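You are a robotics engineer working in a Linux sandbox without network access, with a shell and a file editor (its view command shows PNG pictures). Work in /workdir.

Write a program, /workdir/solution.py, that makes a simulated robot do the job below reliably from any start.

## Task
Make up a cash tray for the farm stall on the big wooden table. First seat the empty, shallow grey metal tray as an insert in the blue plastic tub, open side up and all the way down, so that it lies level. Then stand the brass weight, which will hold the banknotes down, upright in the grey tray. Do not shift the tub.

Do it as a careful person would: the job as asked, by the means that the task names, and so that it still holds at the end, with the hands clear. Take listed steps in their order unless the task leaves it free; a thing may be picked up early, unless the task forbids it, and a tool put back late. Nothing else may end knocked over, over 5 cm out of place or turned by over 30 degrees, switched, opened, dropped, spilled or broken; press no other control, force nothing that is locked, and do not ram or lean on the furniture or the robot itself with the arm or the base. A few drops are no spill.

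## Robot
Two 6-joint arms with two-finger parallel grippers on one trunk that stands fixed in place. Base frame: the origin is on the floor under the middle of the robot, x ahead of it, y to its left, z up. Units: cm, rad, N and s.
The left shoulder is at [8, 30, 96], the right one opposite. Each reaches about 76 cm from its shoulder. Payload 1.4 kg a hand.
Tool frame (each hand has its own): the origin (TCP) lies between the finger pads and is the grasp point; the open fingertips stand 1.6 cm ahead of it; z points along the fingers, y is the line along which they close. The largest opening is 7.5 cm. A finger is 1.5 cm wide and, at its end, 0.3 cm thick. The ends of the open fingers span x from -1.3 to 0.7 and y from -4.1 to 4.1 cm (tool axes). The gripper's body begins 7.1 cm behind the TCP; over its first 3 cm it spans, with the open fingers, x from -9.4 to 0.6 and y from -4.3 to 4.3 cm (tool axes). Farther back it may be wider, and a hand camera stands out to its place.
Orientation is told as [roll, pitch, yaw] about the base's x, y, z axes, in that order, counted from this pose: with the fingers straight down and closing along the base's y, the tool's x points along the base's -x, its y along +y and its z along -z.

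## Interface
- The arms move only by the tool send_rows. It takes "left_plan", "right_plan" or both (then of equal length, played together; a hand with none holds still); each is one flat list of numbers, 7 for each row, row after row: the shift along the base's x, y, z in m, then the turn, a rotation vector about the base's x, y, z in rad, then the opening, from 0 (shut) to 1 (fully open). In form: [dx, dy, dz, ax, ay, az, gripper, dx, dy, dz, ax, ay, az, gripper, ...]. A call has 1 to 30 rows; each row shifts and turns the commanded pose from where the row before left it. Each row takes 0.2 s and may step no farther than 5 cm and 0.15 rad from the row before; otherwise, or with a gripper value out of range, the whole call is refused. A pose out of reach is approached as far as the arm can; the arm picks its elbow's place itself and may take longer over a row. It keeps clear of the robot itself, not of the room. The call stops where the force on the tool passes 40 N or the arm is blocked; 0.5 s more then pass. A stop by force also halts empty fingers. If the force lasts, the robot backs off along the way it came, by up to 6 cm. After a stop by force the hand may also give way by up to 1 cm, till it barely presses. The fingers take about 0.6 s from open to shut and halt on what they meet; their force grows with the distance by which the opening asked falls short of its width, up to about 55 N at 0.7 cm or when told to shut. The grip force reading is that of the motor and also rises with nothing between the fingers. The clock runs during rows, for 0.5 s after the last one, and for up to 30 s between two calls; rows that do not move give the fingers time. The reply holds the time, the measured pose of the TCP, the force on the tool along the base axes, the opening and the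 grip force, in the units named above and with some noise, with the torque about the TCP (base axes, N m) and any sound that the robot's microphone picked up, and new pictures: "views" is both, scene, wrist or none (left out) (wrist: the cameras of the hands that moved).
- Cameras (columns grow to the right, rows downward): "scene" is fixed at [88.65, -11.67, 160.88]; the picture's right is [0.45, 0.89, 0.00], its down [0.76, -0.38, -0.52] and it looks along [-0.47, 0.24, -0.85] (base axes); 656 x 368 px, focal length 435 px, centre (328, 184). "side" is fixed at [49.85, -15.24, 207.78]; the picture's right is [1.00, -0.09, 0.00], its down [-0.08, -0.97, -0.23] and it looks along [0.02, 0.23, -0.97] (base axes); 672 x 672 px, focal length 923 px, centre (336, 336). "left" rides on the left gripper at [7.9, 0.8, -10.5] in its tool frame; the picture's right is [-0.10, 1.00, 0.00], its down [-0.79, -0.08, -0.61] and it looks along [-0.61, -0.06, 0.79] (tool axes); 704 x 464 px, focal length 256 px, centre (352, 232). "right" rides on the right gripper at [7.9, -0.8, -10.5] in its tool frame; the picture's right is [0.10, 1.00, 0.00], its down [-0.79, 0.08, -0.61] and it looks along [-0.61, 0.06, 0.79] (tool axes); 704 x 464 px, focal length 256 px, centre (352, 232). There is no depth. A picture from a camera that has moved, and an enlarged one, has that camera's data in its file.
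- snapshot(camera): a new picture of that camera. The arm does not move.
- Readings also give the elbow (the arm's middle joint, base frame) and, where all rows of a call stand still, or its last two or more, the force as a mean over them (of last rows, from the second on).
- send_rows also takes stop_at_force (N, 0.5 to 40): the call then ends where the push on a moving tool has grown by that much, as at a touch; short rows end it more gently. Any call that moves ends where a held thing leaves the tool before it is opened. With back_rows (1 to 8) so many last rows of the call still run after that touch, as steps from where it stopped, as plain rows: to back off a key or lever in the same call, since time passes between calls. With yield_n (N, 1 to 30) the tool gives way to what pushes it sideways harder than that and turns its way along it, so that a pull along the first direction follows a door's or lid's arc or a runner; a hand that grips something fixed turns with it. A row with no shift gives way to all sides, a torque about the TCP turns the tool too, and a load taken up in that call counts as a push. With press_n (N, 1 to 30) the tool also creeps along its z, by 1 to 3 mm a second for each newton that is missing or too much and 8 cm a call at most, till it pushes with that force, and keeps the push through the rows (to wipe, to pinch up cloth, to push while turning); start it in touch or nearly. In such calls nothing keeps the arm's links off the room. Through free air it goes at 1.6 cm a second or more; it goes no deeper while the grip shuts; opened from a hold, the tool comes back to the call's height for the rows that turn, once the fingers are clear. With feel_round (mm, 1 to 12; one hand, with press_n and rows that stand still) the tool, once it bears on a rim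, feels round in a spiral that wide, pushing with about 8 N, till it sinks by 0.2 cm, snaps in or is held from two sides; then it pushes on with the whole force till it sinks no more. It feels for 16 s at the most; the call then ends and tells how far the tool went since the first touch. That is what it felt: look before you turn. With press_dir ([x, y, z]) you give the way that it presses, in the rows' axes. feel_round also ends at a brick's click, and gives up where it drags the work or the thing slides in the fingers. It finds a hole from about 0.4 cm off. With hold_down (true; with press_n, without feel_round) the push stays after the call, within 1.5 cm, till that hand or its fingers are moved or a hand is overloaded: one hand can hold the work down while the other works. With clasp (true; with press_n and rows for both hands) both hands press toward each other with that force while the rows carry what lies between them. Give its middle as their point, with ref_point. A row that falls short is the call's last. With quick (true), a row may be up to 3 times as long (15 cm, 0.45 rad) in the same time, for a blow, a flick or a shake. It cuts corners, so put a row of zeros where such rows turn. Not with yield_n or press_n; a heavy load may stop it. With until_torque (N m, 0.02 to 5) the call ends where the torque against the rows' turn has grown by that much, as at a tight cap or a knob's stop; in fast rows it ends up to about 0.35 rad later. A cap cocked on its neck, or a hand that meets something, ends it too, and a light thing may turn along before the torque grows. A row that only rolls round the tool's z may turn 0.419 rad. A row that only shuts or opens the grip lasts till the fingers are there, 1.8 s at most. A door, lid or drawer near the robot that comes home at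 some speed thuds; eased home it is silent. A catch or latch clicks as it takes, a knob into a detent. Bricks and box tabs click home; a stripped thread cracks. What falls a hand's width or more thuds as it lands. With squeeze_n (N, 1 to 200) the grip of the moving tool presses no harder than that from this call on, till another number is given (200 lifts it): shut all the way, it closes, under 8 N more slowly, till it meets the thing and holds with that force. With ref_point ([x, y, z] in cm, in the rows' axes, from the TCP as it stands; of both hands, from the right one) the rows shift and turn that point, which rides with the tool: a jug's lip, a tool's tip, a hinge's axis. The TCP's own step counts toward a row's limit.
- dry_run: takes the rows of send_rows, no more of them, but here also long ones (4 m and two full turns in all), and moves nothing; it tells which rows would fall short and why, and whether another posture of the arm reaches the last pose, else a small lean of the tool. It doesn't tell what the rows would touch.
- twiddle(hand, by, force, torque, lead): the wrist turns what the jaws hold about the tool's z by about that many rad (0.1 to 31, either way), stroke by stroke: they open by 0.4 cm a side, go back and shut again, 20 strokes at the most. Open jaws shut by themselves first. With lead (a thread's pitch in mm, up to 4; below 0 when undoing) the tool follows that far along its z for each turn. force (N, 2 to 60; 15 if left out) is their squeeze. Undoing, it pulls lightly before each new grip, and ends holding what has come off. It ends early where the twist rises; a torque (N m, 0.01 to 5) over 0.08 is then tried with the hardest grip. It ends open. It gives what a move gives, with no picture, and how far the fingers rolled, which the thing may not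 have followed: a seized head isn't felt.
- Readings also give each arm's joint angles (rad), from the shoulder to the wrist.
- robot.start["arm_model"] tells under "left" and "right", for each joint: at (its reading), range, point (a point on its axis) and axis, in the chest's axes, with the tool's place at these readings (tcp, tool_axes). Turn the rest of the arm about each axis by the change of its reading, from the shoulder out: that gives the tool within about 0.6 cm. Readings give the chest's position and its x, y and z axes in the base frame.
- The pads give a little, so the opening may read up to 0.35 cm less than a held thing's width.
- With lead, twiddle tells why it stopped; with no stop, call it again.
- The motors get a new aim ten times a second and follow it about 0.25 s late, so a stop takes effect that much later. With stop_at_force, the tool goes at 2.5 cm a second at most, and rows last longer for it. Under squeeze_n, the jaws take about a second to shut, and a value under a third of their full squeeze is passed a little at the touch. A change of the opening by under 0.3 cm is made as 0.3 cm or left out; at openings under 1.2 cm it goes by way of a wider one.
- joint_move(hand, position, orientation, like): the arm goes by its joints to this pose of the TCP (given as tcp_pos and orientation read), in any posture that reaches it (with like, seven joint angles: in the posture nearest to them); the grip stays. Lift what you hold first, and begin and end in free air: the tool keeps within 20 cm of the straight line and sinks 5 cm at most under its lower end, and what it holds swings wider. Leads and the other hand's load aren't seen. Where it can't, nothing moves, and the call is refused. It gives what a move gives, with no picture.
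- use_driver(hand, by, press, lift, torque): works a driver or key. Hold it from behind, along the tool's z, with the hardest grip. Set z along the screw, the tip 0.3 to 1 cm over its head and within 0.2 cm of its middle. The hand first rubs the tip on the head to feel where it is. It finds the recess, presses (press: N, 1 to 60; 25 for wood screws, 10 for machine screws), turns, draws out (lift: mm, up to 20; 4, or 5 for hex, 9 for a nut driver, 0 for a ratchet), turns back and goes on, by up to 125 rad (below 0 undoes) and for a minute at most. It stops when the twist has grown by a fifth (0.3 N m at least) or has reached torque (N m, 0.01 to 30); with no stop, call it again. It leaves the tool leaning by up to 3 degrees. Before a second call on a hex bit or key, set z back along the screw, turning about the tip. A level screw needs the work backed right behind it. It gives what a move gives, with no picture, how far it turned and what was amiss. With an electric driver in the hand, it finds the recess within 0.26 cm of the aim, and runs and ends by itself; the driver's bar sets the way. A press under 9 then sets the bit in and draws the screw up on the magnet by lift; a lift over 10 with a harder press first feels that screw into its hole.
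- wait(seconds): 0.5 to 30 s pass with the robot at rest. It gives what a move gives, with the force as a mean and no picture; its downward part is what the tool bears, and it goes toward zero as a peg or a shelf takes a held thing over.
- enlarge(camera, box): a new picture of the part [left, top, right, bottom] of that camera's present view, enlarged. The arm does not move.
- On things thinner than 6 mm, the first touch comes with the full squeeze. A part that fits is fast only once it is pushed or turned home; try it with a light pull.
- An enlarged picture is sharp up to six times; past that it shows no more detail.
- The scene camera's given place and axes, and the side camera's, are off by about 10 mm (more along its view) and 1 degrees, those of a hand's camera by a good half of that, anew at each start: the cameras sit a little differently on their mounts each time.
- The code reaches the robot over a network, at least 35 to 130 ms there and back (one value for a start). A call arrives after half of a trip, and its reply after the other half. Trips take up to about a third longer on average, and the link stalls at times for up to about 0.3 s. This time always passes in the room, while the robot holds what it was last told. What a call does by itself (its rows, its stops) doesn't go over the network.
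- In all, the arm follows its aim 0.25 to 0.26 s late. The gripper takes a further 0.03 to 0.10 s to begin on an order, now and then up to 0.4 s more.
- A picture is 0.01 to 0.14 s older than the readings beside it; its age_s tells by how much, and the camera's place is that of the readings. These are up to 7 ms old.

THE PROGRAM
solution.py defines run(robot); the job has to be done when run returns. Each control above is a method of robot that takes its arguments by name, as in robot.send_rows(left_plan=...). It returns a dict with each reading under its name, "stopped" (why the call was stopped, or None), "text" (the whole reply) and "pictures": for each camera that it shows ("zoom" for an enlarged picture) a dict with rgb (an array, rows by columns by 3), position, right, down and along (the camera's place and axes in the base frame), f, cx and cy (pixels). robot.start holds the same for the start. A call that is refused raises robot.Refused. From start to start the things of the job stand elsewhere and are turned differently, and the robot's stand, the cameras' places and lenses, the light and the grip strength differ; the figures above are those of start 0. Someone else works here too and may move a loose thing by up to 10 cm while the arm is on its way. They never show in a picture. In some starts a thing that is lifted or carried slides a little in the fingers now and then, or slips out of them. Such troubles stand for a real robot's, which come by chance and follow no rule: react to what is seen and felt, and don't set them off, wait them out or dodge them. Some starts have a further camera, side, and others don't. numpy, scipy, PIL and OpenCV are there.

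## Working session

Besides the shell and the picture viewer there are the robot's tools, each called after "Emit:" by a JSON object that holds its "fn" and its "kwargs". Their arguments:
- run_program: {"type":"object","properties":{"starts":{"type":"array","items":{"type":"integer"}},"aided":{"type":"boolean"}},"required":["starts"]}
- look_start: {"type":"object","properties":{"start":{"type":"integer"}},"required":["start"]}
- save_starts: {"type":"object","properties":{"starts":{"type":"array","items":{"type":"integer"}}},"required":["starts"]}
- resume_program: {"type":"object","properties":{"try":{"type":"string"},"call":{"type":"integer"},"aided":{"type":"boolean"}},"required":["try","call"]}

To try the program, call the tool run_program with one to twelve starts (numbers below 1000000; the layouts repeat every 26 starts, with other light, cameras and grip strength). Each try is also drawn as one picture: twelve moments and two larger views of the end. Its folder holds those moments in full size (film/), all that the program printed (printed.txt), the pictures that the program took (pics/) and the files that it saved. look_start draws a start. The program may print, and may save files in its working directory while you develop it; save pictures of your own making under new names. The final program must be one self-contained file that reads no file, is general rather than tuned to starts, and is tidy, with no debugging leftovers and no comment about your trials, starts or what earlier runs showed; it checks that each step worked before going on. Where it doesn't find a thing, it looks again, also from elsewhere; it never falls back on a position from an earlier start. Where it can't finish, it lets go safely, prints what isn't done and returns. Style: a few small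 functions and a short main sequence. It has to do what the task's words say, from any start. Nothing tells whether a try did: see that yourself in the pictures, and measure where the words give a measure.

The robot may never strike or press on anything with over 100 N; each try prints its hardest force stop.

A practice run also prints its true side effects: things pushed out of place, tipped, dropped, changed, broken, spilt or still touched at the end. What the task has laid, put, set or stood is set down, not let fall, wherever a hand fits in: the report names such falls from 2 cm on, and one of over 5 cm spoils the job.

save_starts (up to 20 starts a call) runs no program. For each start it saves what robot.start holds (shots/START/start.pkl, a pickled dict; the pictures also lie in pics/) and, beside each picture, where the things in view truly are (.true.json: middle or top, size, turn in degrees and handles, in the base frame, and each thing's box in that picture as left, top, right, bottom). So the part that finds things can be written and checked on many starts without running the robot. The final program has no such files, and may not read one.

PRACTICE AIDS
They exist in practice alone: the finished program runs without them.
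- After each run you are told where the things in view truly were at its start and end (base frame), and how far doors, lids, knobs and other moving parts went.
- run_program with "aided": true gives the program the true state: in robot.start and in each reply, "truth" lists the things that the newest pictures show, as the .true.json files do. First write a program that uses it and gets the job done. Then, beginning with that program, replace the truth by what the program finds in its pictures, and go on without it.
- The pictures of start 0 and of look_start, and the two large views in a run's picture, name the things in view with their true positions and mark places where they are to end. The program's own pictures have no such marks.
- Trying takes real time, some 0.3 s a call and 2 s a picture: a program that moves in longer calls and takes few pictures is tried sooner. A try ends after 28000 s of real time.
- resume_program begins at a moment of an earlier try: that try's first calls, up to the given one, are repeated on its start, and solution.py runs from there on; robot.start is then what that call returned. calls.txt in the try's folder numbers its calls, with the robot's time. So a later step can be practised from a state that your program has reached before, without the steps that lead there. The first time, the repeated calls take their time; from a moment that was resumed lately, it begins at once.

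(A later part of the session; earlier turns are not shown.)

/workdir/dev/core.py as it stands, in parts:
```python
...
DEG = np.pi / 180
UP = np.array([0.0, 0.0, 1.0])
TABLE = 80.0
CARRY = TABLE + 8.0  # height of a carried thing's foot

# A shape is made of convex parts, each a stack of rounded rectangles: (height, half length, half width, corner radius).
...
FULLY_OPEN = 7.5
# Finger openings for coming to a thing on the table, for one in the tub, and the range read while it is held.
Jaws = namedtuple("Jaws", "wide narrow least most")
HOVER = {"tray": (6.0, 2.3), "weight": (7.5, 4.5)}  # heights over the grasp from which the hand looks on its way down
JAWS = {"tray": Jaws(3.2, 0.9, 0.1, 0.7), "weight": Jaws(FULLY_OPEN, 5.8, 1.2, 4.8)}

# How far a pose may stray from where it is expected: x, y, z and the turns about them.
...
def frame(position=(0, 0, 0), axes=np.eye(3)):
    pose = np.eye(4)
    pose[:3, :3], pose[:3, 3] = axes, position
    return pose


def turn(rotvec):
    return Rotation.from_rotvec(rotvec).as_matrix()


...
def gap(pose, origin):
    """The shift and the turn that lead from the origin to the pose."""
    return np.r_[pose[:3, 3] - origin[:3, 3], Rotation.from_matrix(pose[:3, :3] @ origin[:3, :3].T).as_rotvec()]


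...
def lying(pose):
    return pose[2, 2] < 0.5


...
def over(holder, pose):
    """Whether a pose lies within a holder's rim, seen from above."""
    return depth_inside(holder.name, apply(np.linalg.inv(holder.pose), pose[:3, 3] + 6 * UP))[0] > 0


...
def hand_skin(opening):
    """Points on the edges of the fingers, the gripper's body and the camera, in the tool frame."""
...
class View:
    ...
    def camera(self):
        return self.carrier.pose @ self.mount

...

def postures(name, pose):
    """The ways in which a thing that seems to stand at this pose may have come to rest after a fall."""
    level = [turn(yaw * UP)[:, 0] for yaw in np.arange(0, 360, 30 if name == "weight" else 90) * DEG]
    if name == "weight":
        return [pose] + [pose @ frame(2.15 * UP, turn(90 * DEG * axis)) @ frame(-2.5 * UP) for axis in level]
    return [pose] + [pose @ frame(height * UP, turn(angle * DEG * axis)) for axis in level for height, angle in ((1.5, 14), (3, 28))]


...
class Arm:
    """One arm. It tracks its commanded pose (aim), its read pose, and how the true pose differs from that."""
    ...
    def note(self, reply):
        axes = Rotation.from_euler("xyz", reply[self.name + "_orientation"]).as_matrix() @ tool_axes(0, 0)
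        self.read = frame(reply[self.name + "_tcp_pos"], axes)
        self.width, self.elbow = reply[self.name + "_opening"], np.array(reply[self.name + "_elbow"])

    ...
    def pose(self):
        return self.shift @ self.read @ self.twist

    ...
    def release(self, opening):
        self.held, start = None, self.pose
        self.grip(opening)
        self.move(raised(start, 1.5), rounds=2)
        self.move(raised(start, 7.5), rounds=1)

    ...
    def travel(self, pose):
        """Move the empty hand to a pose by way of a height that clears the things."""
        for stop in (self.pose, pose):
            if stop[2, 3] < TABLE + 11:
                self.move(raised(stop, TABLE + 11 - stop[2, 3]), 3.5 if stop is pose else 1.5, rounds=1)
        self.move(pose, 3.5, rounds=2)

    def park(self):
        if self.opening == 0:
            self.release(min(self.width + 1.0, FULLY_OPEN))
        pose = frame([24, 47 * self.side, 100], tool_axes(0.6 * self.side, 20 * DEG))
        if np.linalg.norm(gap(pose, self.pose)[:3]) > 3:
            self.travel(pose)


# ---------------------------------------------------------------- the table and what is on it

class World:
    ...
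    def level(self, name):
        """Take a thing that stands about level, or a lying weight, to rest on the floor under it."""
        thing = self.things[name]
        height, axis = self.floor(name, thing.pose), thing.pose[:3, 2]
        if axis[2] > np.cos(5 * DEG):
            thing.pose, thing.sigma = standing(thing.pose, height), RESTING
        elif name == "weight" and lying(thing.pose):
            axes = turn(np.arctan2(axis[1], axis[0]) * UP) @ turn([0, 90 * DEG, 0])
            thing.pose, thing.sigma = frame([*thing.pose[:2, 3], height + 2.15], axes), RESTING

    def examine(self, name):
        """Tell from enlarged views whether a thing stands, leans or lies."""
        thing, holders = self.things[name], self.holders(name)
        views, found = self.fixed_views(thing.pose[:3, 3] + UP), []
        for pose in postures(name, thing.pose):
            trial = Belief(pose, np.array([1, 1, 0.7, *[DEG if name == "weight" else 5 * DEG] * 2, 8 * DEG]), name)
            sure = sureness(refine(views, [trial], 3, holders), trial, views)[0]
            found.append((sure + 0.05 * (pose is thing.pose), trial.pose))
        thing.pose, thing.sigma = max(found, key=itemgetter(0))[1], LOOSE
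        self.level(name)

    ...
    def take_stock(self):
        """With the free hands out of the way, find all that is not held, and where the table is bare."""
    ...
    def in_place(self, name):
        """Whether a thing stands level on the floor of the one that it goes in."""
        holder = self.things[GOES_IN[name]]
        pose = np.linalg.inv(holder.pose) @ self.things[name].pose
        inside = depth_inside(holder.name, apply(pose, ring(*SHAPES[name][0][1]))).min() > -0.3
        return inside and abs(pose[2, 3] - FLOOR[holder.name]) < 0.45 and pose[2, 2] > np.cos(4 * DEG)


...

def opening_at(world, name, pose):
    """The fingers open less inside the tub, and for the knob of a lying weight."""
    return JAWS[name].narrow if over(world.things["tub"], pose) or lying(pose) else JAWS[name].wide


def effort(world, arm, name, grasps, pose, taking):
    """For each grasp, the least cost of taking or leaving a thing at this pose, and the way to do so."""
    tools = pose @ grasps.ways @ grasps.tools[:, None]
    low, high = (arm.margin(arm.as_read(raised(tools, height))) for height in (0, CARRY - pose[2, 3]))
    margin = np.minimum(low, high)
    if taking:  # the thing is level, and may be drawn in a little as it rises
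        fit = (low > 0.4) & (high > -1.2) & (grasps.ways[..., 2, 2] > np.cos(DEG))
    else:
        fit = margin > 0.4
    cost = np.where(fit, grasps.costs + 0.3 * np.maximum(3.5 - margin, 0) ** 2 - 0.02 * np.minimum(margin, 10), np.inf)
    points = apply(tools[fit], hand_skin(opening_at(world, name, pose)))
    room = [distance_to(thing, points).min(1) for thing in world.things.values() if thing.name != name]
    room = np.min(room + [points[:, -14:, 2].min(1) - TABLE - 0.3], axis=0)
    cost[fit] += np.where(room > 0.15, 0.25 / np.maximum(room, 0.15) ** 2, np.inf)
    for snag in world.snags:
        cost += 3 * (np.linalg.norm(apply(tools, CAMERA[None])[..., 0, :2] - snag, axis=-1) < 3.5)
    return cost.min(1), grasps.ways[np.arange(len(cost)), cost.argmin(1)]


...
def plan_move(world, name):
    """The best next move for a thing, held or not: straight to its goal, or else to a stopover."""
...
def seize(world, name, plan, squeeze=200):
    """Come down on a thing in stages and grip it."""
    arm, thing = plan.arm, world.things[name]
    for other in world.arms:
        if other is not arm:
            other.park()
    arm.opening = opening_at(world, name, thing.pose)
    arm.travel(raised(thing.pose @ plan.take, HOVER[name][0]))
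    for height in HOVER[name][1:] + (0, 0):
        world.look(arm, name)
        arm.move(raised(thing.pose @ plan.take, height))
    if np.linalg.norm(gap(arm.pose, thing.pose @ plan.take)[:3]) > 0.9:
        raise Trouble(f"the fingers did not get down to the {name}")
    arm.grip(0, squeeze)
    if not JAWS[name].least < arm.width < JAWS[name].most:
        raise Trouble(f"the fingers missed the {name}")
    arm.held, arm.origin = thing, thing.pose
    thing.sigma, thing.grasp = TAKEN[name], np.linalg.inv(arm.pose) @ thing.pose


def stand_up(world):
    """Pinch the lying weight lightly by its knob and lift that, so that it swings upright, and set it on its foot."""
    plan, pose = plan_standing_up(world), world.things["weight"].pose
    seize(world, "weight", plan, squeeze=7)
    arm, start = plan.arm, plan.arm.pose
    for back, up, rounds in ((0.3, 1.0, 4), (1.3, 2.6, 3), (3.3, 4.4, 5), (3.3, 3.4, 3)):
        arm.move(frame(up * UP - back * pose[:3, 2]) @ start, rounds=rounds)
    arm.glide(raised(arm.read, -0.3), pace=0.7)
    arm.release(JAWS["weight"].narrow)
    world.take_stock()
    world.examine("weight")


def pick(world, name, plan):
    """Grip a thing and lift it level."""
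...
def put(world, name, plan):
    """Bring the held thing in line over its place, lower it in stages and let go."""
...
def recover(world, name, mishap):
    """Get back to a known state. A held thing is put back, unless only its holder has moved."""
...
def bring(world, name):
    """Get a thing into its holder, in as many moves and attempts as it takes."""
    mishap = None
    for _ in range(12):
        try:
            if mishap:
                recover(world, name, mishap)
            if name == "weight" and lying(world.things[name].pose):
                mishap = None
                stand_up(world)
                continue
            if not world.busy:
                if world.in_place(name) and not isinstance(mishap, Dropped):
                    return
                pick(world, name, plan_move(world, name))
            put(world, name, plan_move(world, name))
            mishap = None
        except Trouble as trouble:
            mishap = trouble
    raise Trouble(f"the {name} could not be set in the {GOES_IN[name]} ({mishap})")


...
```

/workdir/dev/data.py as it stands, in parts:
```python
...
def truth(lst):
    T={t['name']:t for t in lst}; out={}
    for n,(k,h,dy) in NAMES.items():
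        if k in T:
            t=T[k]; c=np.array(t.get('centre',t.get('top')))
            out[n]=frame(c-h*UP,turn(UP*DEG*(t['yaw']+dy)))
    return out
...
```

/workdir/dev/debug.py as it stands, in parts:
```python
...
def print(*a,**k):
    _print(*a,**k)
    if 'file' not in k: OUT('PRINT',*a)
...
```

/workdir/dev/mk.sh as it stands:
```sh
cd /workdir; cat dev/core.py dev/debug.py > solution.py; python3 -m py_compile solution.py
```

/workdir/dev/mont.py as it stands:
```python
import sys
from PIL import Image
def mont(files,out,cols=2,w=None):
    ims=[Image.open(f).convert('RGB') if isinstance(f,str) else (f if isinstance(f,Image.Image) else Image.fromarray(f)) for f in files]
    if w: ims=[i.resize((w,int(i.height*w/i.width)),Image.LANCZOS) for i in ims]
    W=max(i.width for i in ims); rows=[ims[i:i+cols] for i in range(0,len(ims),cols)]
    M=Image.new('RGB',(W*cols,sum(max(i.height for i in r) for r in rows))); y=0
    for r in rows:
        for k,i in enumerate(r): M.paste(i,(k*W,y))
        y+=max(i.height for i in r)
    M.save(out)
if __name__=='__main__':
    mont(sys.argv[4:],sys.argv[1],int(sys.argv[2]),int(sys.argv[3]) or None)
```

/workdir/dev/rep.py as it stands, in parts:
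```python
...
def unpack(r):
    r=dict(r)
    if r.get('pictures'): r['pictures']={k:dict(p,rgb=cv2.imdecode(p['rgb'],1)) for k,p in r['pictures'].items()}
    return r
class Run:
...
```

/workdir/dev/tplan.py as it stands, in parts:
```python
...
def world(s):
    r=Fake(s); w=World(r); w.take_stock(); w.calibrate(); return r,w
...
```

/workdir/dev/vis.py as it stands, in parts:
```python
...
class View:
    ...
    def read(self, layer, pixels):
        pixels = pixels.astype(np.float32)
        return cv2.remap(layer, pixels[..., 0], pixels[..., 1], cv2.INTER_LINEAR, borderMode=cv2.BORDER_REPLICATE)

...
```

```bash
cd /workdir; for s in 36; do echo == $s; grep -n "" runs/014_start$s/out.txt | sed -n 166,260p | grep -v "^[0-9]*:      t\|grasp \[" | cut -c1-190 ; done
```

```text
== 36
166:PLAN standup left r=65.9 yaw,lean,tilt=[-22 42 20] m=3.5
167:   move left z=91.0 calls 1 err [0.27 0.51 0.14][-0.2 -0.5 1.4] lead [-0.19 -0.20 -0.04][-0.2 0.3 -0.2] m 2.0
168:   move left z=90.3 calls 2 err [-0.02 -0.07 -0.02][-0.2 -0.0 -0.2] lead [-0.29 -0.13 -0.83][0.3 0.8 -0.3] m 2.2
169: LOOK 21 call 199 t=231.4 cpu 1.7 left tub:0.84/0.90/0.00 tray:0.58/0.77/0.00 weight:0.65/0.61/0.56 hand+[0.56 0.51 -0.86][0.4 -1.3 -0.6] w=5.8
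171:      weight [58.69 -1.45 82.15] yaw -59.2 tilt 90.0 | err [0.52 0.06 -0.05] yaw 85.8 T tilt 90
172:   move left z=87.3 calls 3 err [0.01 -0.03 -0.08][-0.2 -0.1 -0.1] lead [-0.05 -0.23 -0.30][-0.4 0.1 0.5] m 2.4
173: LOOK 22 call 205 t=236.2 cpu 2.1 left tub:0.85/0.90/0.82 tray:0.59/0.77/0.00 weight:0.59/0.64/0.42 hand+[0.15 -0.25 0.03][0.1 0.1 0.1] w=5.8
175:      weight [58.67 -1.49 82.15] yaw -57.8 tilt 90.0 | err [0.52 0.03 -0.05] yaw 87.2 T tilt 90
176:   move left z=82.8 calls 3 err [0.06 -0.11 0.17][-0.3 -0.2 0.0] lead [-0.23 0.25 -1.09][0.4 1.0 0.4] m 3.4
177: LOOK 23 call 211 t=241.6 cpu 1.7 left tub:0.86/0.90/0.49 tray:0.60/0.74/0.47 weight:0.53/0.39/0.00 hand+[0.14 -0.15 -0.03][0.0 -0.3 -0.1] w=5.8
179:      weight [58.60 -1.48 82.15] yaw -57.3 tilt 90.0 | err [0.45 0.04 -0.05] yaw 87.7 T tilt 90
180:   move left z=82.8 calls 3 err [0.20 -0.20 0.25][-0.7 -0.9 -0.2] lead [-0.97 0.92 -1.45][2.0 3.2 1.0] m 3.6
181:   grip 0 -> 3.8 drift [-0.30 0.34 -0.33][0.9 1.1 0.4] at z=82.70
182:   STOPPED stopped in row 2 (left hand): the held thing left the tool; the commanded pose is now the measured one
183:PRINT the weight slipped out of the fingers; looking again
184:   grip 3.56 -> 3.56 drift [0.00 0.00 0.00][0.0 0.0 0.0] at z=83.16
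185:   move left z=84.7 calls 2 err [0.02 0.05 -0.19][0.3 0.3 -0.0] lead [0.23 -0.18 1.52][-1.0 -1.2 0.1] m 3.3
186:   move left z=90.7 calls 1 err [0.16 -0.11 0.07][-0.2 -0.5 -0.1] lead [0.07 -0.07 1.43][-0.8 -0.7 0.2] m 1.8
187:   move left z=91.0 calls 1 err [0.07 0.00 0.27][-0.2 -0.3 0.0] lead [-0.00 -0.07 1.16][-0.6 -0.5 0.1] m 1.7
188:   move left z=100.0 calls 2 err [-0.22 -0.12 -0.12][-0.6 0.2 0.3] lead [-0.01 0.01 0.13][0.1 -0.2 0.2] m 8.4
189:FIND call 225 tub [58.22 7.84 80.00] yaw 12.4 tilt 0.0 | err [0.42 -0.06 0.00] yaw 0.4 T tilt None
190:FIND call 225 tray [59.10 7.92 80.40] yaw 12.0 tilt 0.0 | err [0.50 0.02 0.00] yaw 1.0 T tilt 0
191:FIND call 225 weight [59.12 -2.78 80.00] yaw -0.1 tilt 0.0 | err [-0.38 0.82 0.85] yaw -35.1 T tilt 90
192:EXAMINE call 227 weight [58.27 -1.12 82.15] yaw -54.4 tilt 90.0 | err [0.49 0.08 0.05] yaw -89.4 T tilt 90 axis [0.58 -0.81 0.00] cpu 1.1
193:PLAN standup left r=65.3 yaw,lean,tilt=[-22 42 15] m=3.4
194:   move left z=91.0 calls 1 err [0.21 0.35 0.06][-0.4 -0.4 1.0] lead [-0.20 -0.34 0.07][0.2 0.2 -0.8] m 1.5
195:   move left z=90.3 calls 2 err [-0.29 0.10 -1.48][0.9 1.3 -0.3] lead [-0.01 -0.30 0.93][-0.3 -0.8 -0.5] m 1.7
196: LOOK 24 call 233 t=273.7 cpu 2.0 left tub:0.84/0.88/0.83 tray:0.57/0.78/0.00 weight:0.65/0.51/0.56 hand+[0.04 0.15 -0.16][0.1 0.3 0.6] w=5.76
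198:      weight [58.27 -1.11 82.15] yaw -58.0 tilt 90.0 | err [0.49 0.09 0.05] yaw 87.0 T tilt 90
199:   move left z=87.3 calls 3 err [0.02 -0.07 0.07][-0.2 -0.3 -0.1] lead [-0.06 -0.12 1.18][-0.5 -0.8 -0.4] m 2.5
200: LOOK 25 call 239 t=278.5 cpu 1.6 left tub:0.85/0.89/0.84 tray:0.59/0.78/0.00 weight:0.66/0.51/0.44 hand+[0.09 -0.07 -0.16][0.2 0.3 0.1] w=5.76
202:      weight [58.25 -1.11 82.15] yaw -56.8 tilt 90.0 | err [0.48 0.10 0.05] yaw 88.2 T tilt 90
203:   move left z=82.8 calls 3 err [0.00 -0.15 0.14][-0.2 -0.3 -0.1] lead [-0.01 0.14 -0.53][0.2 0.4 0.1] m 3.6
204: LOOK 26 call 245 t=283.5 cpu 1.9 left tub:0.85/0.89/0.66 tray:0.58/0.76/0.68 weight:0.69/0.00/0.00 hand+[0.24 -0.05 0.06][0.3 -0.4 0.0] w=5.76
206:      weight [58.18 -1.11 82.15] yaw -56.8 tilt 90.0 | err [0.41 0.10 0.05] yaw 88.2 T tilt 90
207:   move left z=82.8 calls 3 err [0.03 -0.07 -0.18][-0.1 -0.0 0.0] lead [-0.33 0.23 0.11][0.1 0.5 0.2] m 3.8
208:   grip 0 -> 2.54 drift [0.21 -0.12 0.29][-0.6 -0.8 -0.1] at z=82.91
209:   move left z=83.9 calls 4 err [-0.51 0.38 -0.72][0.8 1.4 0.1] lead [0.79 -0.54 3.15][-2.0 -3.2 0.1] m 3.8
210:   STOPPED stopped in row 1 (left hand): the held thing left the tool; the commanded pose is now the measured one
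211:PRINT the weight slipped out of the fingers; looking again
212:   grip 2.12 -> 2.16 drift [-0.01 -0.02 0.00][0.0 0.0 0.0] at z=88.08
213:   move left z=89.6 calls 2 err [-0.02 0.07 -0.51][0.4 0.4 0.0] lead [0.09 -0.04 1.10][-0.6 -0.8 -0.0] m 3.9
214:   move left z=95.6 calls 1 err [0.17 -0.02 1.35][-0.9 -1.3 0.0] lead [-0.08 -0.02 -0.25][0.2 0.5 -0.0] m 1.9
215:   move left z=100.0 calls 2 err [-0.05 0.02 -0.05][0.1 0.2 0.3] lead [-0.22 -0.29 -0.21][-0.9 -0.1 0.2] m 8.6
216:FIND call 263 tub [58.20 7.82 80.00] yaw 13.1 tilt 0.0 | err [0.40 -0.08 0.00] yaw 1.1 T tilt None
217:FIND call 263 tray [59.10 7.93 80.40] yaw 12.0 tilt 0.0 | err [0.50 -0.07 0.00] yaw 1.0 T tilt 0
218:FIND call 263 weight [59.07 -2.25 80.00] yaw -0.1 tilt 0.0 | err [-0.43 0.75 0.75] yaw -40.1 T tilt 90
219:EXAMINE call 265 weight [58.14 -0.71 82.15] yaw -50.4 tilt 90.0 | err [0.52 0.02 -0.05] yaw 89.6 T tilt 90 axis [0.64 -0.77 0.00] cpu 1.0
220:PLAN standup left r=65.1 yaw,lean,tilt=[-18 42 15] m=3.6
221:   move left z=91.0 calls 1 err [-0.27 0.36 0.34][-0.8 0.4 1.0] lead [-0.06 -0.22 -0.55][0.5 0.4 -0.7] m 1.9
222:   move left z=90.3 calls 2 err [0.21 -0.17 -0.08][-0.1 -0.3 -0.0] lead [-0.08 -0.20 -0.63][0.5 0.5 -0.5] m 1.7
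223: LOOK 27 call 271 t=320.3 cpu 2.0 left tub:0.84/0.89/0.79 tray:0.57/0.80/0.00 weight:0.73/0.43/0.57 hand+[0.17 0.19 -0.09][0.0 -0.0 0.3] w=5.76
225:      weight [58.11 -0.69 82.15] yaw -62.9 tilt 90.0 | err [0.49 0.04 -0.05] yaw 77.1 T tilt 90
226:   move left z=87.3 calls 3 err [0.15 -0.18 0.39][-0.2 -0.5 0.0] lead [-0.07 -0.31 1.11][-0.8 -0.8 -0.7] m 2.6
227: LOOK 28 call 277 t=325.5 cpu 2.0 left tub:0.85/0.89/0.85 tray:0.57/0.79/0.00 weight:0.72/0.38/0.45 hand+[0.08 -0.01 -0.11][0.0 0.1 -0.0] w=5.76
229:      weight [58.08 -0.69 82.15] yaw -55.6 tilt 90.0 | err [0.48 0.05 -0.05] yaw 84.4 T tilt 90
230:   move left z=82.8 calls 3 err [-0.01 -0.18 0.03][-0.1 0.0 -0.1] lead [0.02 0.15 -0.78][0.3 0.7 0.1] m 3.4
231: LOOK 29 call 283 t=331.1 cpu 2.0 left tub:0.85/0.89/0.71 tray:0.56/0.79/0.61 weight:0.73/0.00/0.00 hand+[0.10 -0.04 0.19][0.3 -0.5 0.1] w=5.76
233:      weight [58.06 -0.67 82.15] yaw -55.6 tilt 90.0 | err [0.46 0.07 -0.05] yaw 84.4 T tilt 90
234:   move left z=82.8 calls 3 err [-0.04 0.01 -0.24][0.1 0.2 0.1] lead [-0.12 0.30 -0.52][0.2 0.7 -0.1] m 3.8
235:   grip 0 -> 2.54 drift [0.44 -0.05 0.27][-0.7 -1.2 -0.1] at z=82.83
236:   move left z=83.8 calls 4 err [-0.50 0.35 -0.82][1.0 1.4 0.2] lead [0.80 -0.52 2.76][-2.1 -2.6 0.0] m 3.8
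237:   move left z=85.4 calls 3 err [-0.08 0.10 -0.10][0.2 0.4 0.1] lead [1.20 -0.62 3.57][-2.9 -4.7 -0.0] m 4.4
238:   STOPPED stopped in row 3 (left hand): the held thing left the tool; the commanded pose is now the measured one
239:PRINT the weight slipped out of the fingers; looking again
240:   grip 1.0 -> 1.0 drift [-0.01 0.02 0.05][-0.0 0.1 -0.1] at z=89.72
241:   move left z=91.2 calls 2 err [0.01 0.02 -0.33][0.2 0.3 -0.1] lead [0.01 -0.05 0.90][-0.3 -0.7 0.3] m 5.2
242:   move left z=97.2 calls 1 err [0.18 -0.02 0.60][-0.4 -0.6 0.1] lead [-0.17 -0.03 0.30][0.0 -0.1 0.1] m 2.9
243:   move left z=100.0 calls 2 err [-0.12 -0.03 0.07][-0.0 0.1 0.2] lead [-0.21 -0.24 -0.28][-0.8 0.2 0.3] m 8.4
244:FIND call 303 tub [58.11 8.25 80.00] yaw 11.7 tilt 0.0 | err [0.41 -0.15 0.00] yaw 0.7 T tilt None
245:FIND call 303 tray [59.00 8.34 80.40] yaw 10.9 tilt 0.0 | err [0.50 -0.06 0.00] yaw 0.9 T tilt 0
246:FIND call 303 weight [59.16 -1.65 80.00] yaw -0.1 tilt 0.0 | err [-0.44 0.85 0.75] yaw -42.1 T tilt 90
247:EXAMINE call 305 weight [58.15 -0.23 82.15] yaw -48.5 tilt 90.0 | err [0.51 0.06 -0.05] yaw 89.5 T tilt 90 axis [0.66 -0.75 0.00] cpu 1.0
248:PLAN standup left r=65.0 yaw,lean,tilt=[-17 42 10] m=3.3
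249:   move left z=91.0 calls 1 err [-0.03 0.26 0.55][-0.6 -0.2 0.8] lead [-0.25 -0.11 -0.82][0.6 1.0 -0.5] m 1.4
250:   move left z=90.3 calls 2 err [-0.10 0.06 -0.33][0.2 0.6 -0.1] lead [-0.05 -0.07 -0.87][0.6 0.5 -0.4] m 1.4
251: LOOK 30 call 311 t=370.0 cpu 1.7 left tub:0.85/0.89/0.81 tray:0.56/0.80/0.00 weight:0.76/0.39/0.55 hand+[-0.12 -0.02 -0.01][-0.1 0.4 0.6] w=5.8
253:      weight [58.14 -0.19 82.15] yaw -52.8 tilt 90.0 | err [0.49 0.10 -0.05] yaw 85.2 T tilt 90
254:   move left z=87.3 calls 3 err [0.06 -0.06 -0.07][-0.1 -0.2 -0.3] lead [0.05 0.01 1.05][-0.6 -0.7 0.3] m 2.4
255: LOOK 31 call 317 t=374.9 cpu 1.8 left tub:0.86/0.88/0.82 tray:0.54/0.81/0.40 weight:0.77/0.00/0.39 hand+[-0.03 -0.11 -0.11][0.1 0.2 0.1] w=5.8
257:      weight [58.10 -0.18 82.15] yaw -50.6 tilt 90.0 | err [0.46 0.11 -0.05] yaw 87.4 T tilt 90
258:   move left z=82.8 calls 3 err [0.12 -0.05 0.32][-0.4 -0.4 0.1] lead [0.05 0.13 -0.91][0.4 0.6 0.2] m 3.3
259: LOOK 32 call 323 t=380.2 cpu 1.7 left tub:0.85/0.88/0.70 tray:0.56/0.80/0.52 weight:0.76/0.00/0.00 hand+[0.12 -0.06 0.06][0.2 -0.5 0.0] w=5.8
```

```bash
cd /workdir; grep -h STOPPED runs/*/out.txt | sed 's/row [0-9]*//; s/(left hand)//; s/(right hand)//' | cut -c1-200 | sort | uniq -c; for s in 31 33 27; do echo == $s; grep -n "" runs/014_start$s/out.txt | awk '/INJECT/{f=1} f' | grep "INJECT\|FIND\|EXAM\|PLAN\|PRINT" | cut -c1-190 | sed -n 1,22p; done; grep -h "standup" runs/01[0-3]*/out.txt; cat dev/rep.py; cat dev/texam.py
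```

```text
     25    STOPPED stopped in  : the held thing left the tool; the commanded pose is now the measured one
== 31
61:INJECT tray [55.8 10.3 88. ]
62:PRINT the tray was dropped for practice; looking again
67:FIND call 85 tub [53.45 6.12 80.00] yaw 77.6 tilt 0.0 | err [-0.95 0.42 0.00] yaw 0.6 T tilt None
68:FIND call 85 tray [54.90 4.99 80.40] yaw 82.7 tilt 0.0 | err [-1.70 -5.81 -5.10] yaw -0.3 T tilt 0
69:FIND call 85 weight [49.56 -19.97 80.00] yaw -0.1 tilt 0.0 | err [-0.64 0.43 -0.05] yaw 29.9 T tilt 0
70:EXAMINE call 87 tray [54.09 5.48 80.40] yaw 83.7 tilt 0.0 | err [-2.51 -5.32 -5.10] yaw 0.7 T tilt 0 axis [0.00 0.00 1.00] cpu 1.2
71:PLAN tray call 87 left tcp [7.3 0.0 2.2] r=51.8 yaw,lean,tilt=[13 25 0] m=6.2 -> rest [-0.7 0.0 0.4] tip 0 cpu 0.2
77:PRINT the tray is not where it was; looking again
80:FIND call 98 tub [53.45 6.12 80.00] yaw 77.6 tilt 0.0 | err [-0.95 0.42 0.00] yaw 0.6 T tilt None
81:FIND call 98 tray [54.96 4.95 80.40] yaw 82.2 tilt 0.0 | err [-1.64 -5.85 -5.10] yaw -0.8 T tilt 0
82:FIND call 98 weight [49.55 -19.97 80.00] yaw -0.1 tilt 0.0 | err [-0.65 0.43 -0.05] yaw 29.9 T tilt 0
83:EXAMINE call 100 tray [54.09 5.49 80.40] yaw 83.7 tilt 0.0 | err [-2.51 -5.31 -5.10] yaw 0.7 T tilt 0 axis [0.00 0.00 1.00] cpu 1.1
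84:PLAN tray call 100 left tcp [7.3 0.0 2.2] r=51.8 yaw,lean,tilt=[13 25 0] m=6.3 -> rest [-0.7 0.0 0.4] tip 0 cpu 0.2
90:PRINT the tray is not where it was; looking again
93:FIND call 111 tub [53.44 6.12 80.00] yaw 77.7 tilt 0.0 | err [-0.96 0.42 0.00] yaw 0.7 T tilt None
94:FIND call 111 tray [54.13 5.10 80.40] yaw 82.5 tilt 0.0 | err [-2.47 -5.70 -5.10] yaw -0.5 T tilt 0
95:FIND call 111 weight [49.56 -19.98 80.00] yaw -0.1 tilt 0.0 | err [-0.64 0.42 -0.05] yaw 29.9 T tilt 0
96:EXAMINE call 113 tray [54.08 5.45 80.40] yaw 83.7 tilt 0.0 | err [-2.52 -5.35 -5.10] yaw 0.7 T tilt 0 axis [0.00 0.00 1.00] cpu 1.1
97:PLAN tray call 113 left tcp [7.3 0.0 2.2] r=51.8 yaw,lean,tilt=[13 25 0] m=6.2 -> rest [-0.7 0.0 0.4] tip 0 cpu 0.2
103:PRINT the tray is not where it was; looking again
106:FIND call 123 tub [53.44 6.12 80.00] yaw 77.7 tilt 0.0 | err [-0.96 0.42 0.00] yaw 0.7 T tilt None
107:FIND call 123 tray [54.99 4.94 80.40] yaw 82.1 tilt 0.0 | err [-1.61 -5.86 -5.10] yaw -0.9 T tilt 0
== 33
60:INJECT tray [60.4  7.  88. ]
61:PRINT the tray was dropped for practice; looking again
66:FIND call 79 tub [58.99 -0.03 80.00] yaw 120.1 tilt 0.0 | err [0.69 0.07 0.00] yaw 0.1 T tilt None
67:FIND call 79 tray [65.37 10.01 80.00] yaw 122.4 tilt 0.0 | err [0.57 -0.49 -3.00] yaw 3.4 T tilt 35
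68:FIND call 79 weight [57.17 -20.58 80.00] yaw 0.1 tilt 0.0 | err [0.77 0.22 -0.05] yaw -80.9 T tilt 0
69:EXAMINE call 81 tray [64.89 10.17 83.42] yaw 118.9 tilt 33.9 | err [0.58 -0.06 0.25] yaw -0.1 T tilt 35 axis [0.48 0.28 0.83] cpu 1.4
70:PRINT no grasp brings the tray to its place; looking again
71:FIND call 83 tub [58.99 -0.03 80.00] yaw 120.1 tilt 0.0 | err [0.69 0.07 0.00] yaw 0.1 T tilt None
72:FIND call 83 tray [65.43 10.02 80.00] yaw 122.8 tilt 0.0 | err [0.63 -0.48 -3.00] yaw 3.8 T tilt 35
73:FIND call 83 weight [57.16 -20.59 80.00] yaw 0.1 tilt 0.0 | err [0.76 0.21 -0.05] yaw -80.9 T tilt 0
74:EXAMINE call 85 tray [64.89 10.17 83.42] yaw 118.9 tilt 33.9 | err [0.57 -0.05 0.25] yaw -0.1 T tilt 35 axis [0.48 0.28 0.83] cpu 1.3
75:PRINT no grasp brings the tray to its place; looking again
76:FIND call 87 tub [58.99 -0.03 80.00] yaw 120.1 tilt 0.0 | err [0.69 0.07 0.00] yaw 0.1 T tilt None
77:FIND call 87 tray [65.41 10.01 80.00] yaw 122.7 tilt 0.0 | err [0.61 -0.49 -3.00] yaw 3.7 T tilt 35
78:FIND call 87 weight [57.17 -20.58 80.00] yaw 0.1 tilt 0.0 | err [0.77 0.22 -0.05] yaw -80.9 T tilt 0
79:EXAMINE call 89 tray [64.89 10.17 83.44] yaw 118.9 tilt 33.9 | err [0.58 -0.06 0.26] yaw -0.1 T tilt 35 axis [0.49 0.27 0.83] cpu 1.4
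80:PRINT no grasp brings the tray to its place; looking again
81:FIND call 91 tub [58.99 -0.03 80.00] yaw 120.1 tilt 0.0 | err [0.69 0.07 0.00] yaw 0.1 T tilt None
82:FIND call 91 tray [65.40 9.99 80.00] yaw 122.1 tilt 0.0 | err [0.60 -0.51 -3.00] yaw 3.1 T tilt 35
83:FIND call 91 weight [57.15 -20.50 80.00] yaw 0.1 tilt 0.0 | err [0.75 0.30 -0.05] yaw -80.9 T tilt 0
84:EXAMINE call 93 tray [64.89 10.17 83.42] yaw 118.9 tilt 33.9 | err [0.58 -0.06 0.25] yaw -0.1 T tilt 35 axis [0.49 0.27 0.83] cpu 1.3
85:PRINT no grasp brings the tray to its place; looking again
== 27
151:INJECT weight [56.4  6.7 88. ]
152:PRINT the weight was dropped for practice; looking again
157:FIND call 195 tub [57.32 6.47 80.00] yaw 53.3 tilt 0.0 | err [-0.08 -0.03 0.00] yaw 0.3 T tilt None
158:FIND call 195 tray [57.89 7.00 80.40] yaw 52.4 tilt 0.0 | err [0.79 1.00 0.00] yaw -0.6 T tilt 0
159:FIND call 195 weight [56.34 1.69 80.75] yaw 0.1 tilt 0.0 | err [0.04 0.49 0.80] yaw -9.9 T tilt 90
160:EXAMINE call 197 weight [55.91 4.06 82.90] yaw -81.5 tilt 90.0 | err [0.05 -0.06 0.00] yaw 88.5 T tilt 90 axis [0.15 -0.99 0.00] cpu 1.0
161:PRINT no grasp takes the lying weight; looking again
162:FIND call 199 tub [57.32 6.47 80.00] yaw 53.3 tilt 0.0 | err [-0.08 -0.03 0.00] yaw 0.3 T tilt None
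163:FIND call 199 tray [57.90 7.01 80.40] yaw 52.3 tilt 0.0 | err [0.80 1.01 0.00] yaw -0.7 T tilt 0
164:FIND call 199 weight [56.35 1.69 80.75] yaw 0.1 tilt 0.0 | err [0.05 0.49 0.80] yaw -9.9 T tilt 90
165:EXAMINE call 201 weight [55.92 4.07 82.90] yaw -81.4 tilt 90.0 | err [0.06 -0.05 0.00] yaw 88.6 T tilt 90 axis [0.15 -0.99 0.00] cpu 1.0
166:PRINT no grasp takes the lying weight; looking again
167:FIND call 203 tub [57.32 6.47 80.00] yaw 53.3 tilt 0.0 | err [-0.08 -0.03 0.00] yaw 0.3 T tilt None
168:FIND call 203 tray [57.90 7.02 80.40] yaw 52.3 tilt 0.0 | err [0.80 1.02 0.00] yaw -0.7 T tilt 0
169:FIND call 203 weight [56.33 1.71 80.75] yaw 0.1 tilt 0.0 | err [0.03 0.51 0.80] yaw -9.9 T tilt 90
170:EXAMINE call 205 weight [55.93 4.07 82.90] yaw -81.7 tilt 90.0 | err [0.05 -0.05 0.00] yaw 88.3 T tilt 90 axis [0.14 -0.99 0.00] cpu 1.0
171:PRINT no grasp takes the lying weight; looking again
172:FIND call 207 tub [57.32 6.47 80.00] yaw 53.3 tilt 0.0 | err [-0.08 -0.03 0.00] yaw 0.3 T tilt None
173:FIND call 207 tray [57.91 7.04 80.40] yaw 52.4 tilt 0.0 | err [0.81 1.04 0.00] yaw -0.6 T tilt 0
174:FIND call 207 weight [56.30 1.79 80.75] yaw 0.1 tilt 0.0 | err [-0.00 0.59 0.80] yaw -9.9 T tilt 90
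175:EXAMINE call 209 weight [55.92 4.07 82.90] yaw -81.3 tilt 90.0 | err [0.07 -0.05 0.00] yaw 88.7 T tilt 90 axis [0.15 -0.99 0.00] cpu 1.0
176:PRINT no grasp takes the lying weight; looking again
PLAN standup right r=44.2 yaw,lean,tilt=[-6 42 0] m=19.8
from data import *
def unpack(r):
    r=dict(r)
    if r.get('pictures'): r['pictures']={k:dict(p,rgb=cv2.imdecode(p['rgb'],1)) for k,p in r['pictures'].items()}
    return r
class Run:
        st,s.log,s.looks=pickle.load(open(path+'/log.pkl','rb')); s.start=unpack(st); s.i=0
    def __getattr__(s,k):
        if k not in('snapshot','enlarge'): raise AttributeError(k)
        def f(**kw):
            while s.log[s.i][0]!=k or s.log[s.i][1]['camera']!=kw['camera']: s.i+=1
            s.i+=1; return unpack(s.log[s.i-1][2])
        return f
    def world(s,n,cams=('scene','side')):
        s.i,st,arm,name,a,k=s.looks[n]; w=World(s)
        const=lambda nm,g,held:HELD[nm] if held else RESTING if g[2]<0.1 else LOOSE
        for nm,d in st['things'].items():
            t=w.things[nm]=Belief(d['pose'],const(nm,d['sigma'],nm in[x['held'] for x in st['arms']]),nm); t.grasp=d['grasp']
        w.cameras={nm:Belief(p,FIRM) for nm,p in st['cams'].items() if nm in cams}
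        for A,d in zip(w.arms,st['arms']):
            A.__dict__.update({k:v for k,v in d.items() if k!='sigma'}); A.seen_at=d.get('seen_at',raised(A.read,30)); A.held=w.things.get(d['held'])
        return w,w.arms[arm=='right'],name
    def hand(s,n):
        i,st,arm,*_=s.looks[n]
        while s.log[i][1].get('camera')!=arm: i+=1
        r=unpack(s.log[i][2]); return r['pictures'][arm],r.get('truth')
from rep import *
cams=sys.argv[1].split(',')
core.Arm.park=lambda s:None
for d in sorted(glob.glob('runs/01[01]_*')):
    if 'start30' in d: continue
    r=Run(d); row=[]
    for n in range(len(r.looks)):
        st=r.looks[n][1]; held=any(a['held'] for a in st['arms'])
        prev=n and any(a['held'] for a in r.looks[n-1][1]['arms'])
        first=n==0 or r.looks[n-1][3]!=r.looks[n][3]
        if held or not(prev or first): continue
        w,a,name=r.world(n,cams)
        T=truth(r.hand(n)[1] or [])
        if name not in T or np.linalg.norm(gap(T[name],w.things[name].pose)[:2])>2.5: continue
        p0=w.things[name].pose; w.things[name].pose=standing(p0,w.floor(name,p0))
        w.examine(name); t=w.things[name]
        row.append(f"{name}{'*' if prev else ''}:{np.degrees(np.arccos(min(1,t.pose[2,2]))):.0f}/{np.linalg.norm(gap(t.pose,p0)[:2]):.1f}")
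    print(d,' '.join(row),flush=True)
```

```bash
cd /workdir; cp dev/core.py dev/core_014.py; python - <<'E'
import re
p='dev/core.py'; s=open(p).read()
def rep(a,b,n=1):
    global s
    assert s.count(a)==n,(a,s.count(a)); s=s.replace(a,b)
rep('''# Finger openings for coming to a thing on the table, for one in the tub, and the range read while it is held.
Jaws = namedtuple("Jaws", "wide narrow least most")
HOVER = {"tray": (6.0, 2.3), "weight": (7.5, 4.5)}  # heights over the grasp from which the hand looks on its way down
JAWS = {"tray": Jaws(3.2, 0.9, 0.1, 0.7), "weight": Jaws(FULLY_OPEN, 5.8, 1.2, 4.8)}
''','''# Finger openings on the table, for taking from the tub and for letting go there, and the range read while holding.
Jaws = namedtuple("Jaws", "wide narrow parting least most")
JAWS = {"tray": Jaws(3.2, 1.6, 0.9, 0.1, 0.7), "weight": Jaws(FULLY_OPEN, 5.8, 5.8, 1.2, 4.8)}
HOVER = {"tray": (6.0, 2.3), "weight": (7.5, 4.5)}  # heights over the grasp from which the descending hand looks
''')
rep('''def postures(name, pose):
    """The ways in which a thing that seems to stand at this pose may have come to rest after a fall."""
    level = [turn(yaw * UP)[:, 0] for yaw in np.arange(0, 360, 30 if name == "weight" else 90) * DEG]
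    if name == "weight":
        return [pose] + [pose @ frame(2.15 * UP, turn(90 * DEG * axis)) @ frame(-2.5 * UP) for axis in level]
    return [pose] + [pose @ frame(height * UP, turn(angle * DEG * axis)) for axis in level for height, angle in ((1.5, 14), (3, 28))]
''','''def postures(name, pose, eyes):
    """The other ways in which a thing that seems to stand at this pose may have come to rest after a fall."""
    axes = [turn(yaw * UP)[:, 0] for yaw in np.arange(0, 360, 30 if name == "weight" else 90) * DEG]
    if name == "weight":
        return [pose @ frame(2.15 * UP, turn(90 * DEG * axis)) @ frame(-2.5 * UP) for axis in axes]
    leaning = [pose @ frame(z * UP, turn(angle * DEG * axis)) for axis in axes for z, angle in ((1.5, 14), (3, 28))]
    on_rim = [frame(ray * (TUB_RIM - pose[2, 3]) / ray[2]) @ pose for ray in np.subtract(eyes, pose[:3, 3])]
    return leaning + on_rim
''')
rep('''CARRY = TABLE + 8.0  # height of a carried thing's foot
''','''TUB_RIM = TABLE + 5.5
CARRY = TUB_RIM + 2.5  # height of a carried thing's foot
''')
rep('''        for pose in postures(name, thing.pose):''','''        for pose in [thing.pose] + postures(name, thing.pose, [view.camera[:3, 3] for view in views]):''')
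rep('''        if axis[2] > np.cos(5 * DEG):
            thing.pose, thing.sigma = standing''','''        if axis[2] > np.cos(5 * DEG) and thing.pose[2, 3] < height + 3:
            thing.pose, thing.sigma = standing''')
rep('''        if np.linalg.norm(gap(pose, self.pose)[:3]) > 3:
            self.travel(pose)
''','''        if np.linalg.norm(gap(pose, self.pose)[:3]) > 3:
            self.travel(pose)
        if np.linalg.norm(gap(self.aim, self.read)[:3]) > 1.3:  # a free, empty hand rests near its aim
            self.aim = self.read
''')
rep('''def opening_at(world, name, pose):
    """The fingers open less inside the tub, and for the knob of a lying weight."""
    return JAWS[name].narrow if over(world.things["tub"], pose) or lying(pose) else JAWS[name].wide
''','''def opening_at(world, name, pose, taking=False):
    """The fingers open less inside the tub, and for the knob of a lying weight."""
    if over(world.things["tub"], pose) or lying(pose):
        return JAWS[name].narrow if taking else JAWS[name].parting
    return JAWS[name].wide
''')
rep("hand_skin(opening_at(world, name, pose))","hand_skin(opening_at(world, name, pose, taking))")
rep("arm.opening = opening_at(world, name, thing.pose)","arm.opening = opening_at(world, name, thing.pose, taking=True)")
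rep('arm.release(JAWS["weight"].narrow)','arm.release(JAWS["weight"].parting)')
rep('''    mishap = None
    for _ in range(12):
        try:
            if mishap:
                recover(world, name, mishap)
            if name == "weight" and lying(world.things[name].pose):
                mishap = None
                stand_up(world)
                continue
            if not world.busy:
                if world.in_place(name) and not isinstance(mishap, Dropped):
                    return
                pick(world, name, plan_move(world, name))
            put(world, name, plan_move(world, name))
            mishap = None
        except Trouble as trouble:
            mishap = trouble
''','''    mishap, owed = None, 0  # a thing that falls into its place is owed some attempts to set it down properly
    for _ in range(12):
        try:
            if mishap:
                recover(world, name, mishap)
            if not world.busy and world.in_place(name) and owed <= 0:
                return
            if name == "weight" and lying(world.things[name].pose):
                stand_up(world)
            else:
                if not world.busy:
                    pick(world, name, plan_move(world, name))
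                put(world, name, plan_move(world, name))
            mishap, owed = None, 0
        except Trouble as trouble:
            mishap, owed = trouble, 3 if isinstance(trouble, Dropped) else owed - 1
''')
open(p,'w').write(s)
E
awk 'length>120{print FILENAME": "FNR": "length}' dev/core.py; cat dev/data.py; cat dev/tplan.py
```

```text
dev/core.py: 36: 126
dev/core.py: 247: 122
dev/core.py: 253: 121
dev/core.py: 372: 122
dev/core.py: 448: 122
dev/core.py: 467: 121
dev/core.py: 481: 126
dev/core.py: 655: 125
dev/core.py: 725: 122
dev/core.py: 734: 131
dev/core.py: 747: 121
dev/core.py: 804: 122
dev/core.py: 809: 122
dev/core.py: 950: 126
import sys,pickle,glob,json,time; sys.path.insert(0,'dev')
import core
from core import *
from mont import mont
NAMES={'tray':('nut catch tray',1.0,90),'weight':('500 gram weight',2.95,0),'tub':('blue tray',0.4,0)}
def truth(lst):
    T={t['name']:t for t in lst}; out={}
    for n,(k,h,dy) in NAMES.items():
        if k in T:
            t=T[k]; c=np.array(t.get('centre',t.get('top')))
            out[n]=frame(c-h*UP,turn(UP*DEG*(t['yaw']+dy)))
    return out
class Fake:
    def __init__(s,n):
        s.start=pickle.load(open(f'shots/{n}/start.pkl','rb'))
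        s.truth=truth(sum([json.load(open(f))['things'] for f in glob.glob(f'shots/{n}/pics/*.true.json')],[]))
    def snapshot(s,camera): return {'pictures':{camera:s.start['pictures'][camera]}}
    def enlarge(s,camera,box):
        p=dict(s.start['pictures'][camera]); l,t,r,b=box; k=2
        p['rgb']=cv2.resize(p['rgb'][t:b,l:r],None,fx=k,fy=k,interpolation=cv2.INTER_CUBIC); p['f']*=k; p['cx']=(p['cx']-l)*k; p['cy']=(p['cy']-t)*k
        return {'pictures':{'zoom':p}}
SHOTS=sorted(int(x.split('/')[1]) for x in glob.glob('shots/*'))
def yawerr(A,B): return (np.degrees(np.arctan2(A[1,0],A[0,0])-np.arctan2(B[1,0],B[0,0]))+90)%180-90
from data import *
def desc(w,name,plan):
    t=w.things[name]; tool=t.pose@plan.take; p=plan.arm.polar(tool)
    return f"{plan.arm.name} r={p[1]:.1f} yaw={np.degrees(p[3]):.0f} lean={np.degrees(p[4]):.0f} m={plan.arm.margin(tool):.1f}"
def room(w,name,tool):
    t=w.things[name]
    return min(distance_to(o,apply(tool,hand_skin(opening_at(w,name,t.pose)))).min() for o in w.things.values() if o is not t)
def sim(w,name):
    out=[]
    for hop in range(4):
        t0=time.time()
        try: plan=plan_move(w,name)
        except Trouble as e: out.append('FAIL'); break
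        t=w.things[name]; arm=plan.arm; d=desc(w,name,plan); r0=room(w,name,t.pose@plan.take)
        t.grasp=np.linalg.inv(plan.take); arm.held=t; t1=time.time()
        try: p2=plan_move(w,name)
        except Trouble as e: out.append('FAIL2'); arm.held=None; break
        arm.held=None
        t.pose=w.things[GOES_IN[name]].pose@p2.rest; d2=desc(w,name,plan)
        r1=room(w,name,t.pose@plan.take)
        t.pose=frame(t.pose[:3,3],turn(np.arctan2(t.pose[1,0],t.pose[0,0])*UP)); w.level(name)
        out.append(f"{d} room={r0:.1f} -> {d2} room={r1:.1f} at {t.pose[:2,3].round()} tcp {plan.take[:3,3].round(1)} ({t1-t0:.1f}s,{time.time()-t1:.1f}s)")
        if w.in_place(name): break
    else: out.append('FAIL3')
    return out
core.Arm.park=lambda s:None
def world(s):
    r=Fake(s); w=World(r); w.take_stock(); w.calibrate(); return r,w
if __name__=='__main__':
  for s in range(13):
    r,w=world(s)
    print(s,{n:(gap(t.pose,r.truth[n])[:2].round(1).tolist()) for n,t in w.things.items()})
    for name in('tray','weight'):
        for l in sim(w,name): print('   ',name,l)
```

```bash
cd /workdir; cat > dev/t31.py <<'E'
from rep import *
core.Arm.park=lambda s:None
r=Run('runs/014_start31')
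n=[i for i,l in enumerate(r.looks) if l[0]>87][0]
for cams in (('scene','side'),('scene',),('side',)):
    w,a,name=r.world(n,cams)
    for A in w.arms: A.note(unpack(r.log[82][2]))
    r.i=83; w.take_stock(); print(w.things['tray'].pose[:3,3].round(1))
    r.i=85; w.examine('tray'); t=w.things['tray']; print(cams,t.pose[:3,3].round(2),t.pose[:3,2].round(2))
    try:
        p=plan_move(w,'tray'); print(p.arm.name,p.take[:3,3],p.rest[:3,3])
    except Trouble as e: print(e)
print(truth(r.log[86][2]['truth'])['tray'][:3,3])
E
OMP_NUM_THREADS=1 python dev/t31.py; (OMP_NUM_THREADS=1 python dev/texam.py scene,side > /tmp/a.txt &  OMP_NUM_THREADS=1 python dev/texam.py scene > /tmp/b.txt; wait); cat /tmp/a.txt /tmp/b.txt
```

```text
[54.9  5.  80.4]
('scene', 'side') [55.77 11.18 85.58] [0.01 0.02 1.  ]
left [7.35       0.         2.20366342] [-7.00000000e-01 -7.10542736e-15  4.00000000e-01]
[54.9  5.  80.4]
('scene',) [54.08  5.42 80.4 ] [0. 0. 1.]
left [7.35       2.5        2.20872028] [-0.7  0.   0.4]
runs/010_start0 tray*:0/0.1 tray*:0/0.2 weight:0/0.1 weight*:0/0.0 weight*:0/0.1
runs/010_start11 tray*:0/0.1 tray*:0/0.2 weight:0/0.2 weight*:0/0.1
runs/010_start12 tray:0/0.0 tray*:0/0.1 tray*:0/0.2 weight:0/0.1 weight*:0/0.6
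runs/010_start2 tray:0/0.0 tray*:0/0.1 weight:0/0.2 weight*:0/0.3
runs/010_start3 tray*:0/0.1 tray*:0/0.2 weight:0/0.1 weight*:0/0.2
runs/010_start7 tray:0/0.0 tray*:0/0.4 weight*:0/0.4
runs/011_start26 tray:0/0.0 tray*:0/0.2 weight:0/0.7 weight*:0/0.1 weight*:90/1.9 weight*:0/0.1 weight*:0/0.4
runs/011_start27 tray:0/0.0 tray*:0/0.2 weight:0/0.1 weight*:0/0.3
runs/011_start28 tray:0/0.0 tray*:0/0.1 weight:0/0.2 weight*:0/0.2
runs/011_start29 tray:0/0.0 tray*:0/0.1 tray*:0/0.1 weight:0/0.0 weight*:0/0.3
runs/011_start31 tray:0/0.1 tray*:0/0.1 weight*:0/0.2
runs/011_start32 tray:0/0.0 tray*:0/0.1 weight:0/0.2 weight*:0/0.1
runs/011_start33 tray:0/0.0 tray*:0/0.3 weight:0/0.0 weight*:0/0.2
runs/011_start34 tray*:0/0.1 weight:0/0.2 weight*:0/0.2
runs/011_start35 tray:0/0.1 tray*:0/0.2 weight:0/0.1 weight*:0/0.3
runs/011_start36 tray:0/0.0 tray*:0/0.2 weight:0/0.0 weight*:90/2.1
runs/011_start37 tray:0/0.1 tray*:0/0.1 tray*:0/0.1 tray*:0/0.2 weight:0/0.1 weight*:0/0.2
runs/010_start0 tray*:0/0.1 tray*:0/0.2 weight:0/0.1 weight*:0/0.0 weight*:0/0.1
runs/010_start11 tray*:0/0.2 tray*:0/0.2 weight:0/0.1 weight*:0/0.2
runs/010_start12 tray:0/0.1 tray*:0/0.2 tray*:0/0.2 weight:0/0.1 weight*:0/0.6
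runs/010_start2 tray:0/0.3 tray*:0/0.0 weight:0/0.2 weight*:0/0.3
runs/010_start3 tray*:0/0.3 tray*:0/0.2 weight:0/0.4 weight*:0/0.2
runs/010_start7 tray:0/0.2 tray*:0/0.4 weight*:0/0.4
runs/011_start26 tray:0/0.2 tray*:0/0.1 weight:0/0.0 weight*:0/0.1 weight*:90/2.3 weight*:0/0.0 weight*:0/0.4
runs/011_start27 tray:0/0.1 tray*:0/0.5 weight:0/0.1 weight*:0/0.3
runs/011_start28 tray:0/0.1 tray*:0/0.1 weight:0/0.2 weight*:0/0.1
runs/011_start29 tray:0/0.3 tray*:0/0.3 tray*:0/0.2 weight:0/0.2 weight*:0/0.3
runs/011_start31 tray:0/0.2 tray*:0/0.2 weight*:0/0.2
runs/011_start32 tray:0/0.3 tray*:0/0.1 weight:0/0.2 weight*:0/0.1
runs/011_start33 tray:0/0.2 tray*:10/0.4 weight:0/0.2 weight*:0/0.2
runs/011_start34 tray*:0/0.3 weight:0/0.2 weight*:0/0.2
runs/011_start35 tray:0/0.3 tray*:0/0.4 weight:0/0.2 weight*:0/0.3
runs/011_start36 tray:0/0.2 tray*:0/0.2 weight:0/0.1 weight*:90/2.1
runs/011_start37 tray:0/0.5 tray*:0/0.2 tray*:0/0.2 tray*:0/0.3 weight:0/0.2 weight*:0/0.2Traceback (most recent call last):
  File "/workdir/dev/t31.py", line 8, in <module>
    r.i=83; w.take_stock(); print(w.things['tray'].pose[:3,3].round(1))
            ~~~~~~~~~~~~^^
  File "/workdir/dev/core.py", line 698, in take_stock
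    self.find(name, views)
    ~~~~~~~~~^^^^^^^^^^^^^
  File "/workdir/dev/core.py", line 684, in find
    views = [self.survey(arm, y * arm.side)]
             ~~~~~~~~~~~^^^^^^^^^^^^^^^^^^^
  File "/workdir/dev/core.py", line 613, in survey
    arm.travel(frame([47, y, TABLE + 16], tool_axes(np.arctan2(y - arm.base[1], 41), 15 * DEG)))
    ~~~~~~~~~~^^^^^^^^^^^^^^^^^^^^^^^^^^^^^^^^^^^^^^^^^^^^^^^^^^^^^^^^^^^^^^^^^^^^^^^^^^^^^^^^^^
  File "/workdir/dev/core.py", line 554, in travel
    self.move(pose, 3.5, rounds=2)
    ~~~~~~~~~^^^^^^^^^^^^^^^^^^^^^
  File "/workdir/dev/core.py", line 521, in move
    self.glide(nudged(goal, np.clip(lead, np.maximum(-most, [-9, -9, -1.2]), most).ravel()), pace)
    ~~~~~~~~~~^^^^^^^^^^^^^^^^^^^^^^^^^^^^^^^^^^^^^^^^^^^^^^^^^^^^^^^^^^^^^^^^^^^^^^^^^^^^^^^^^^^^
  File "/workdir/dev/core.py", line 509, in glide
    return self.send(aims)
           ~~~~~~~~~^^^^^^
  File "/workdir/dev/core.py", line 492, in send
    reply = self.robot.send_rows(**{self.name + "_plan": [float(value) for value in rows]}, **options)
            ^^^^^^^^^^^^^^^^^^^^
  File "/workdir/dev/rep.py", line 10, in __getattr__
    if k not in('snapshot','enlarge'): raise AttributeError(k)
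                                       ^^^^^^^^^^^^^^^^^^^^^^^
AttributeError: send_rows
```

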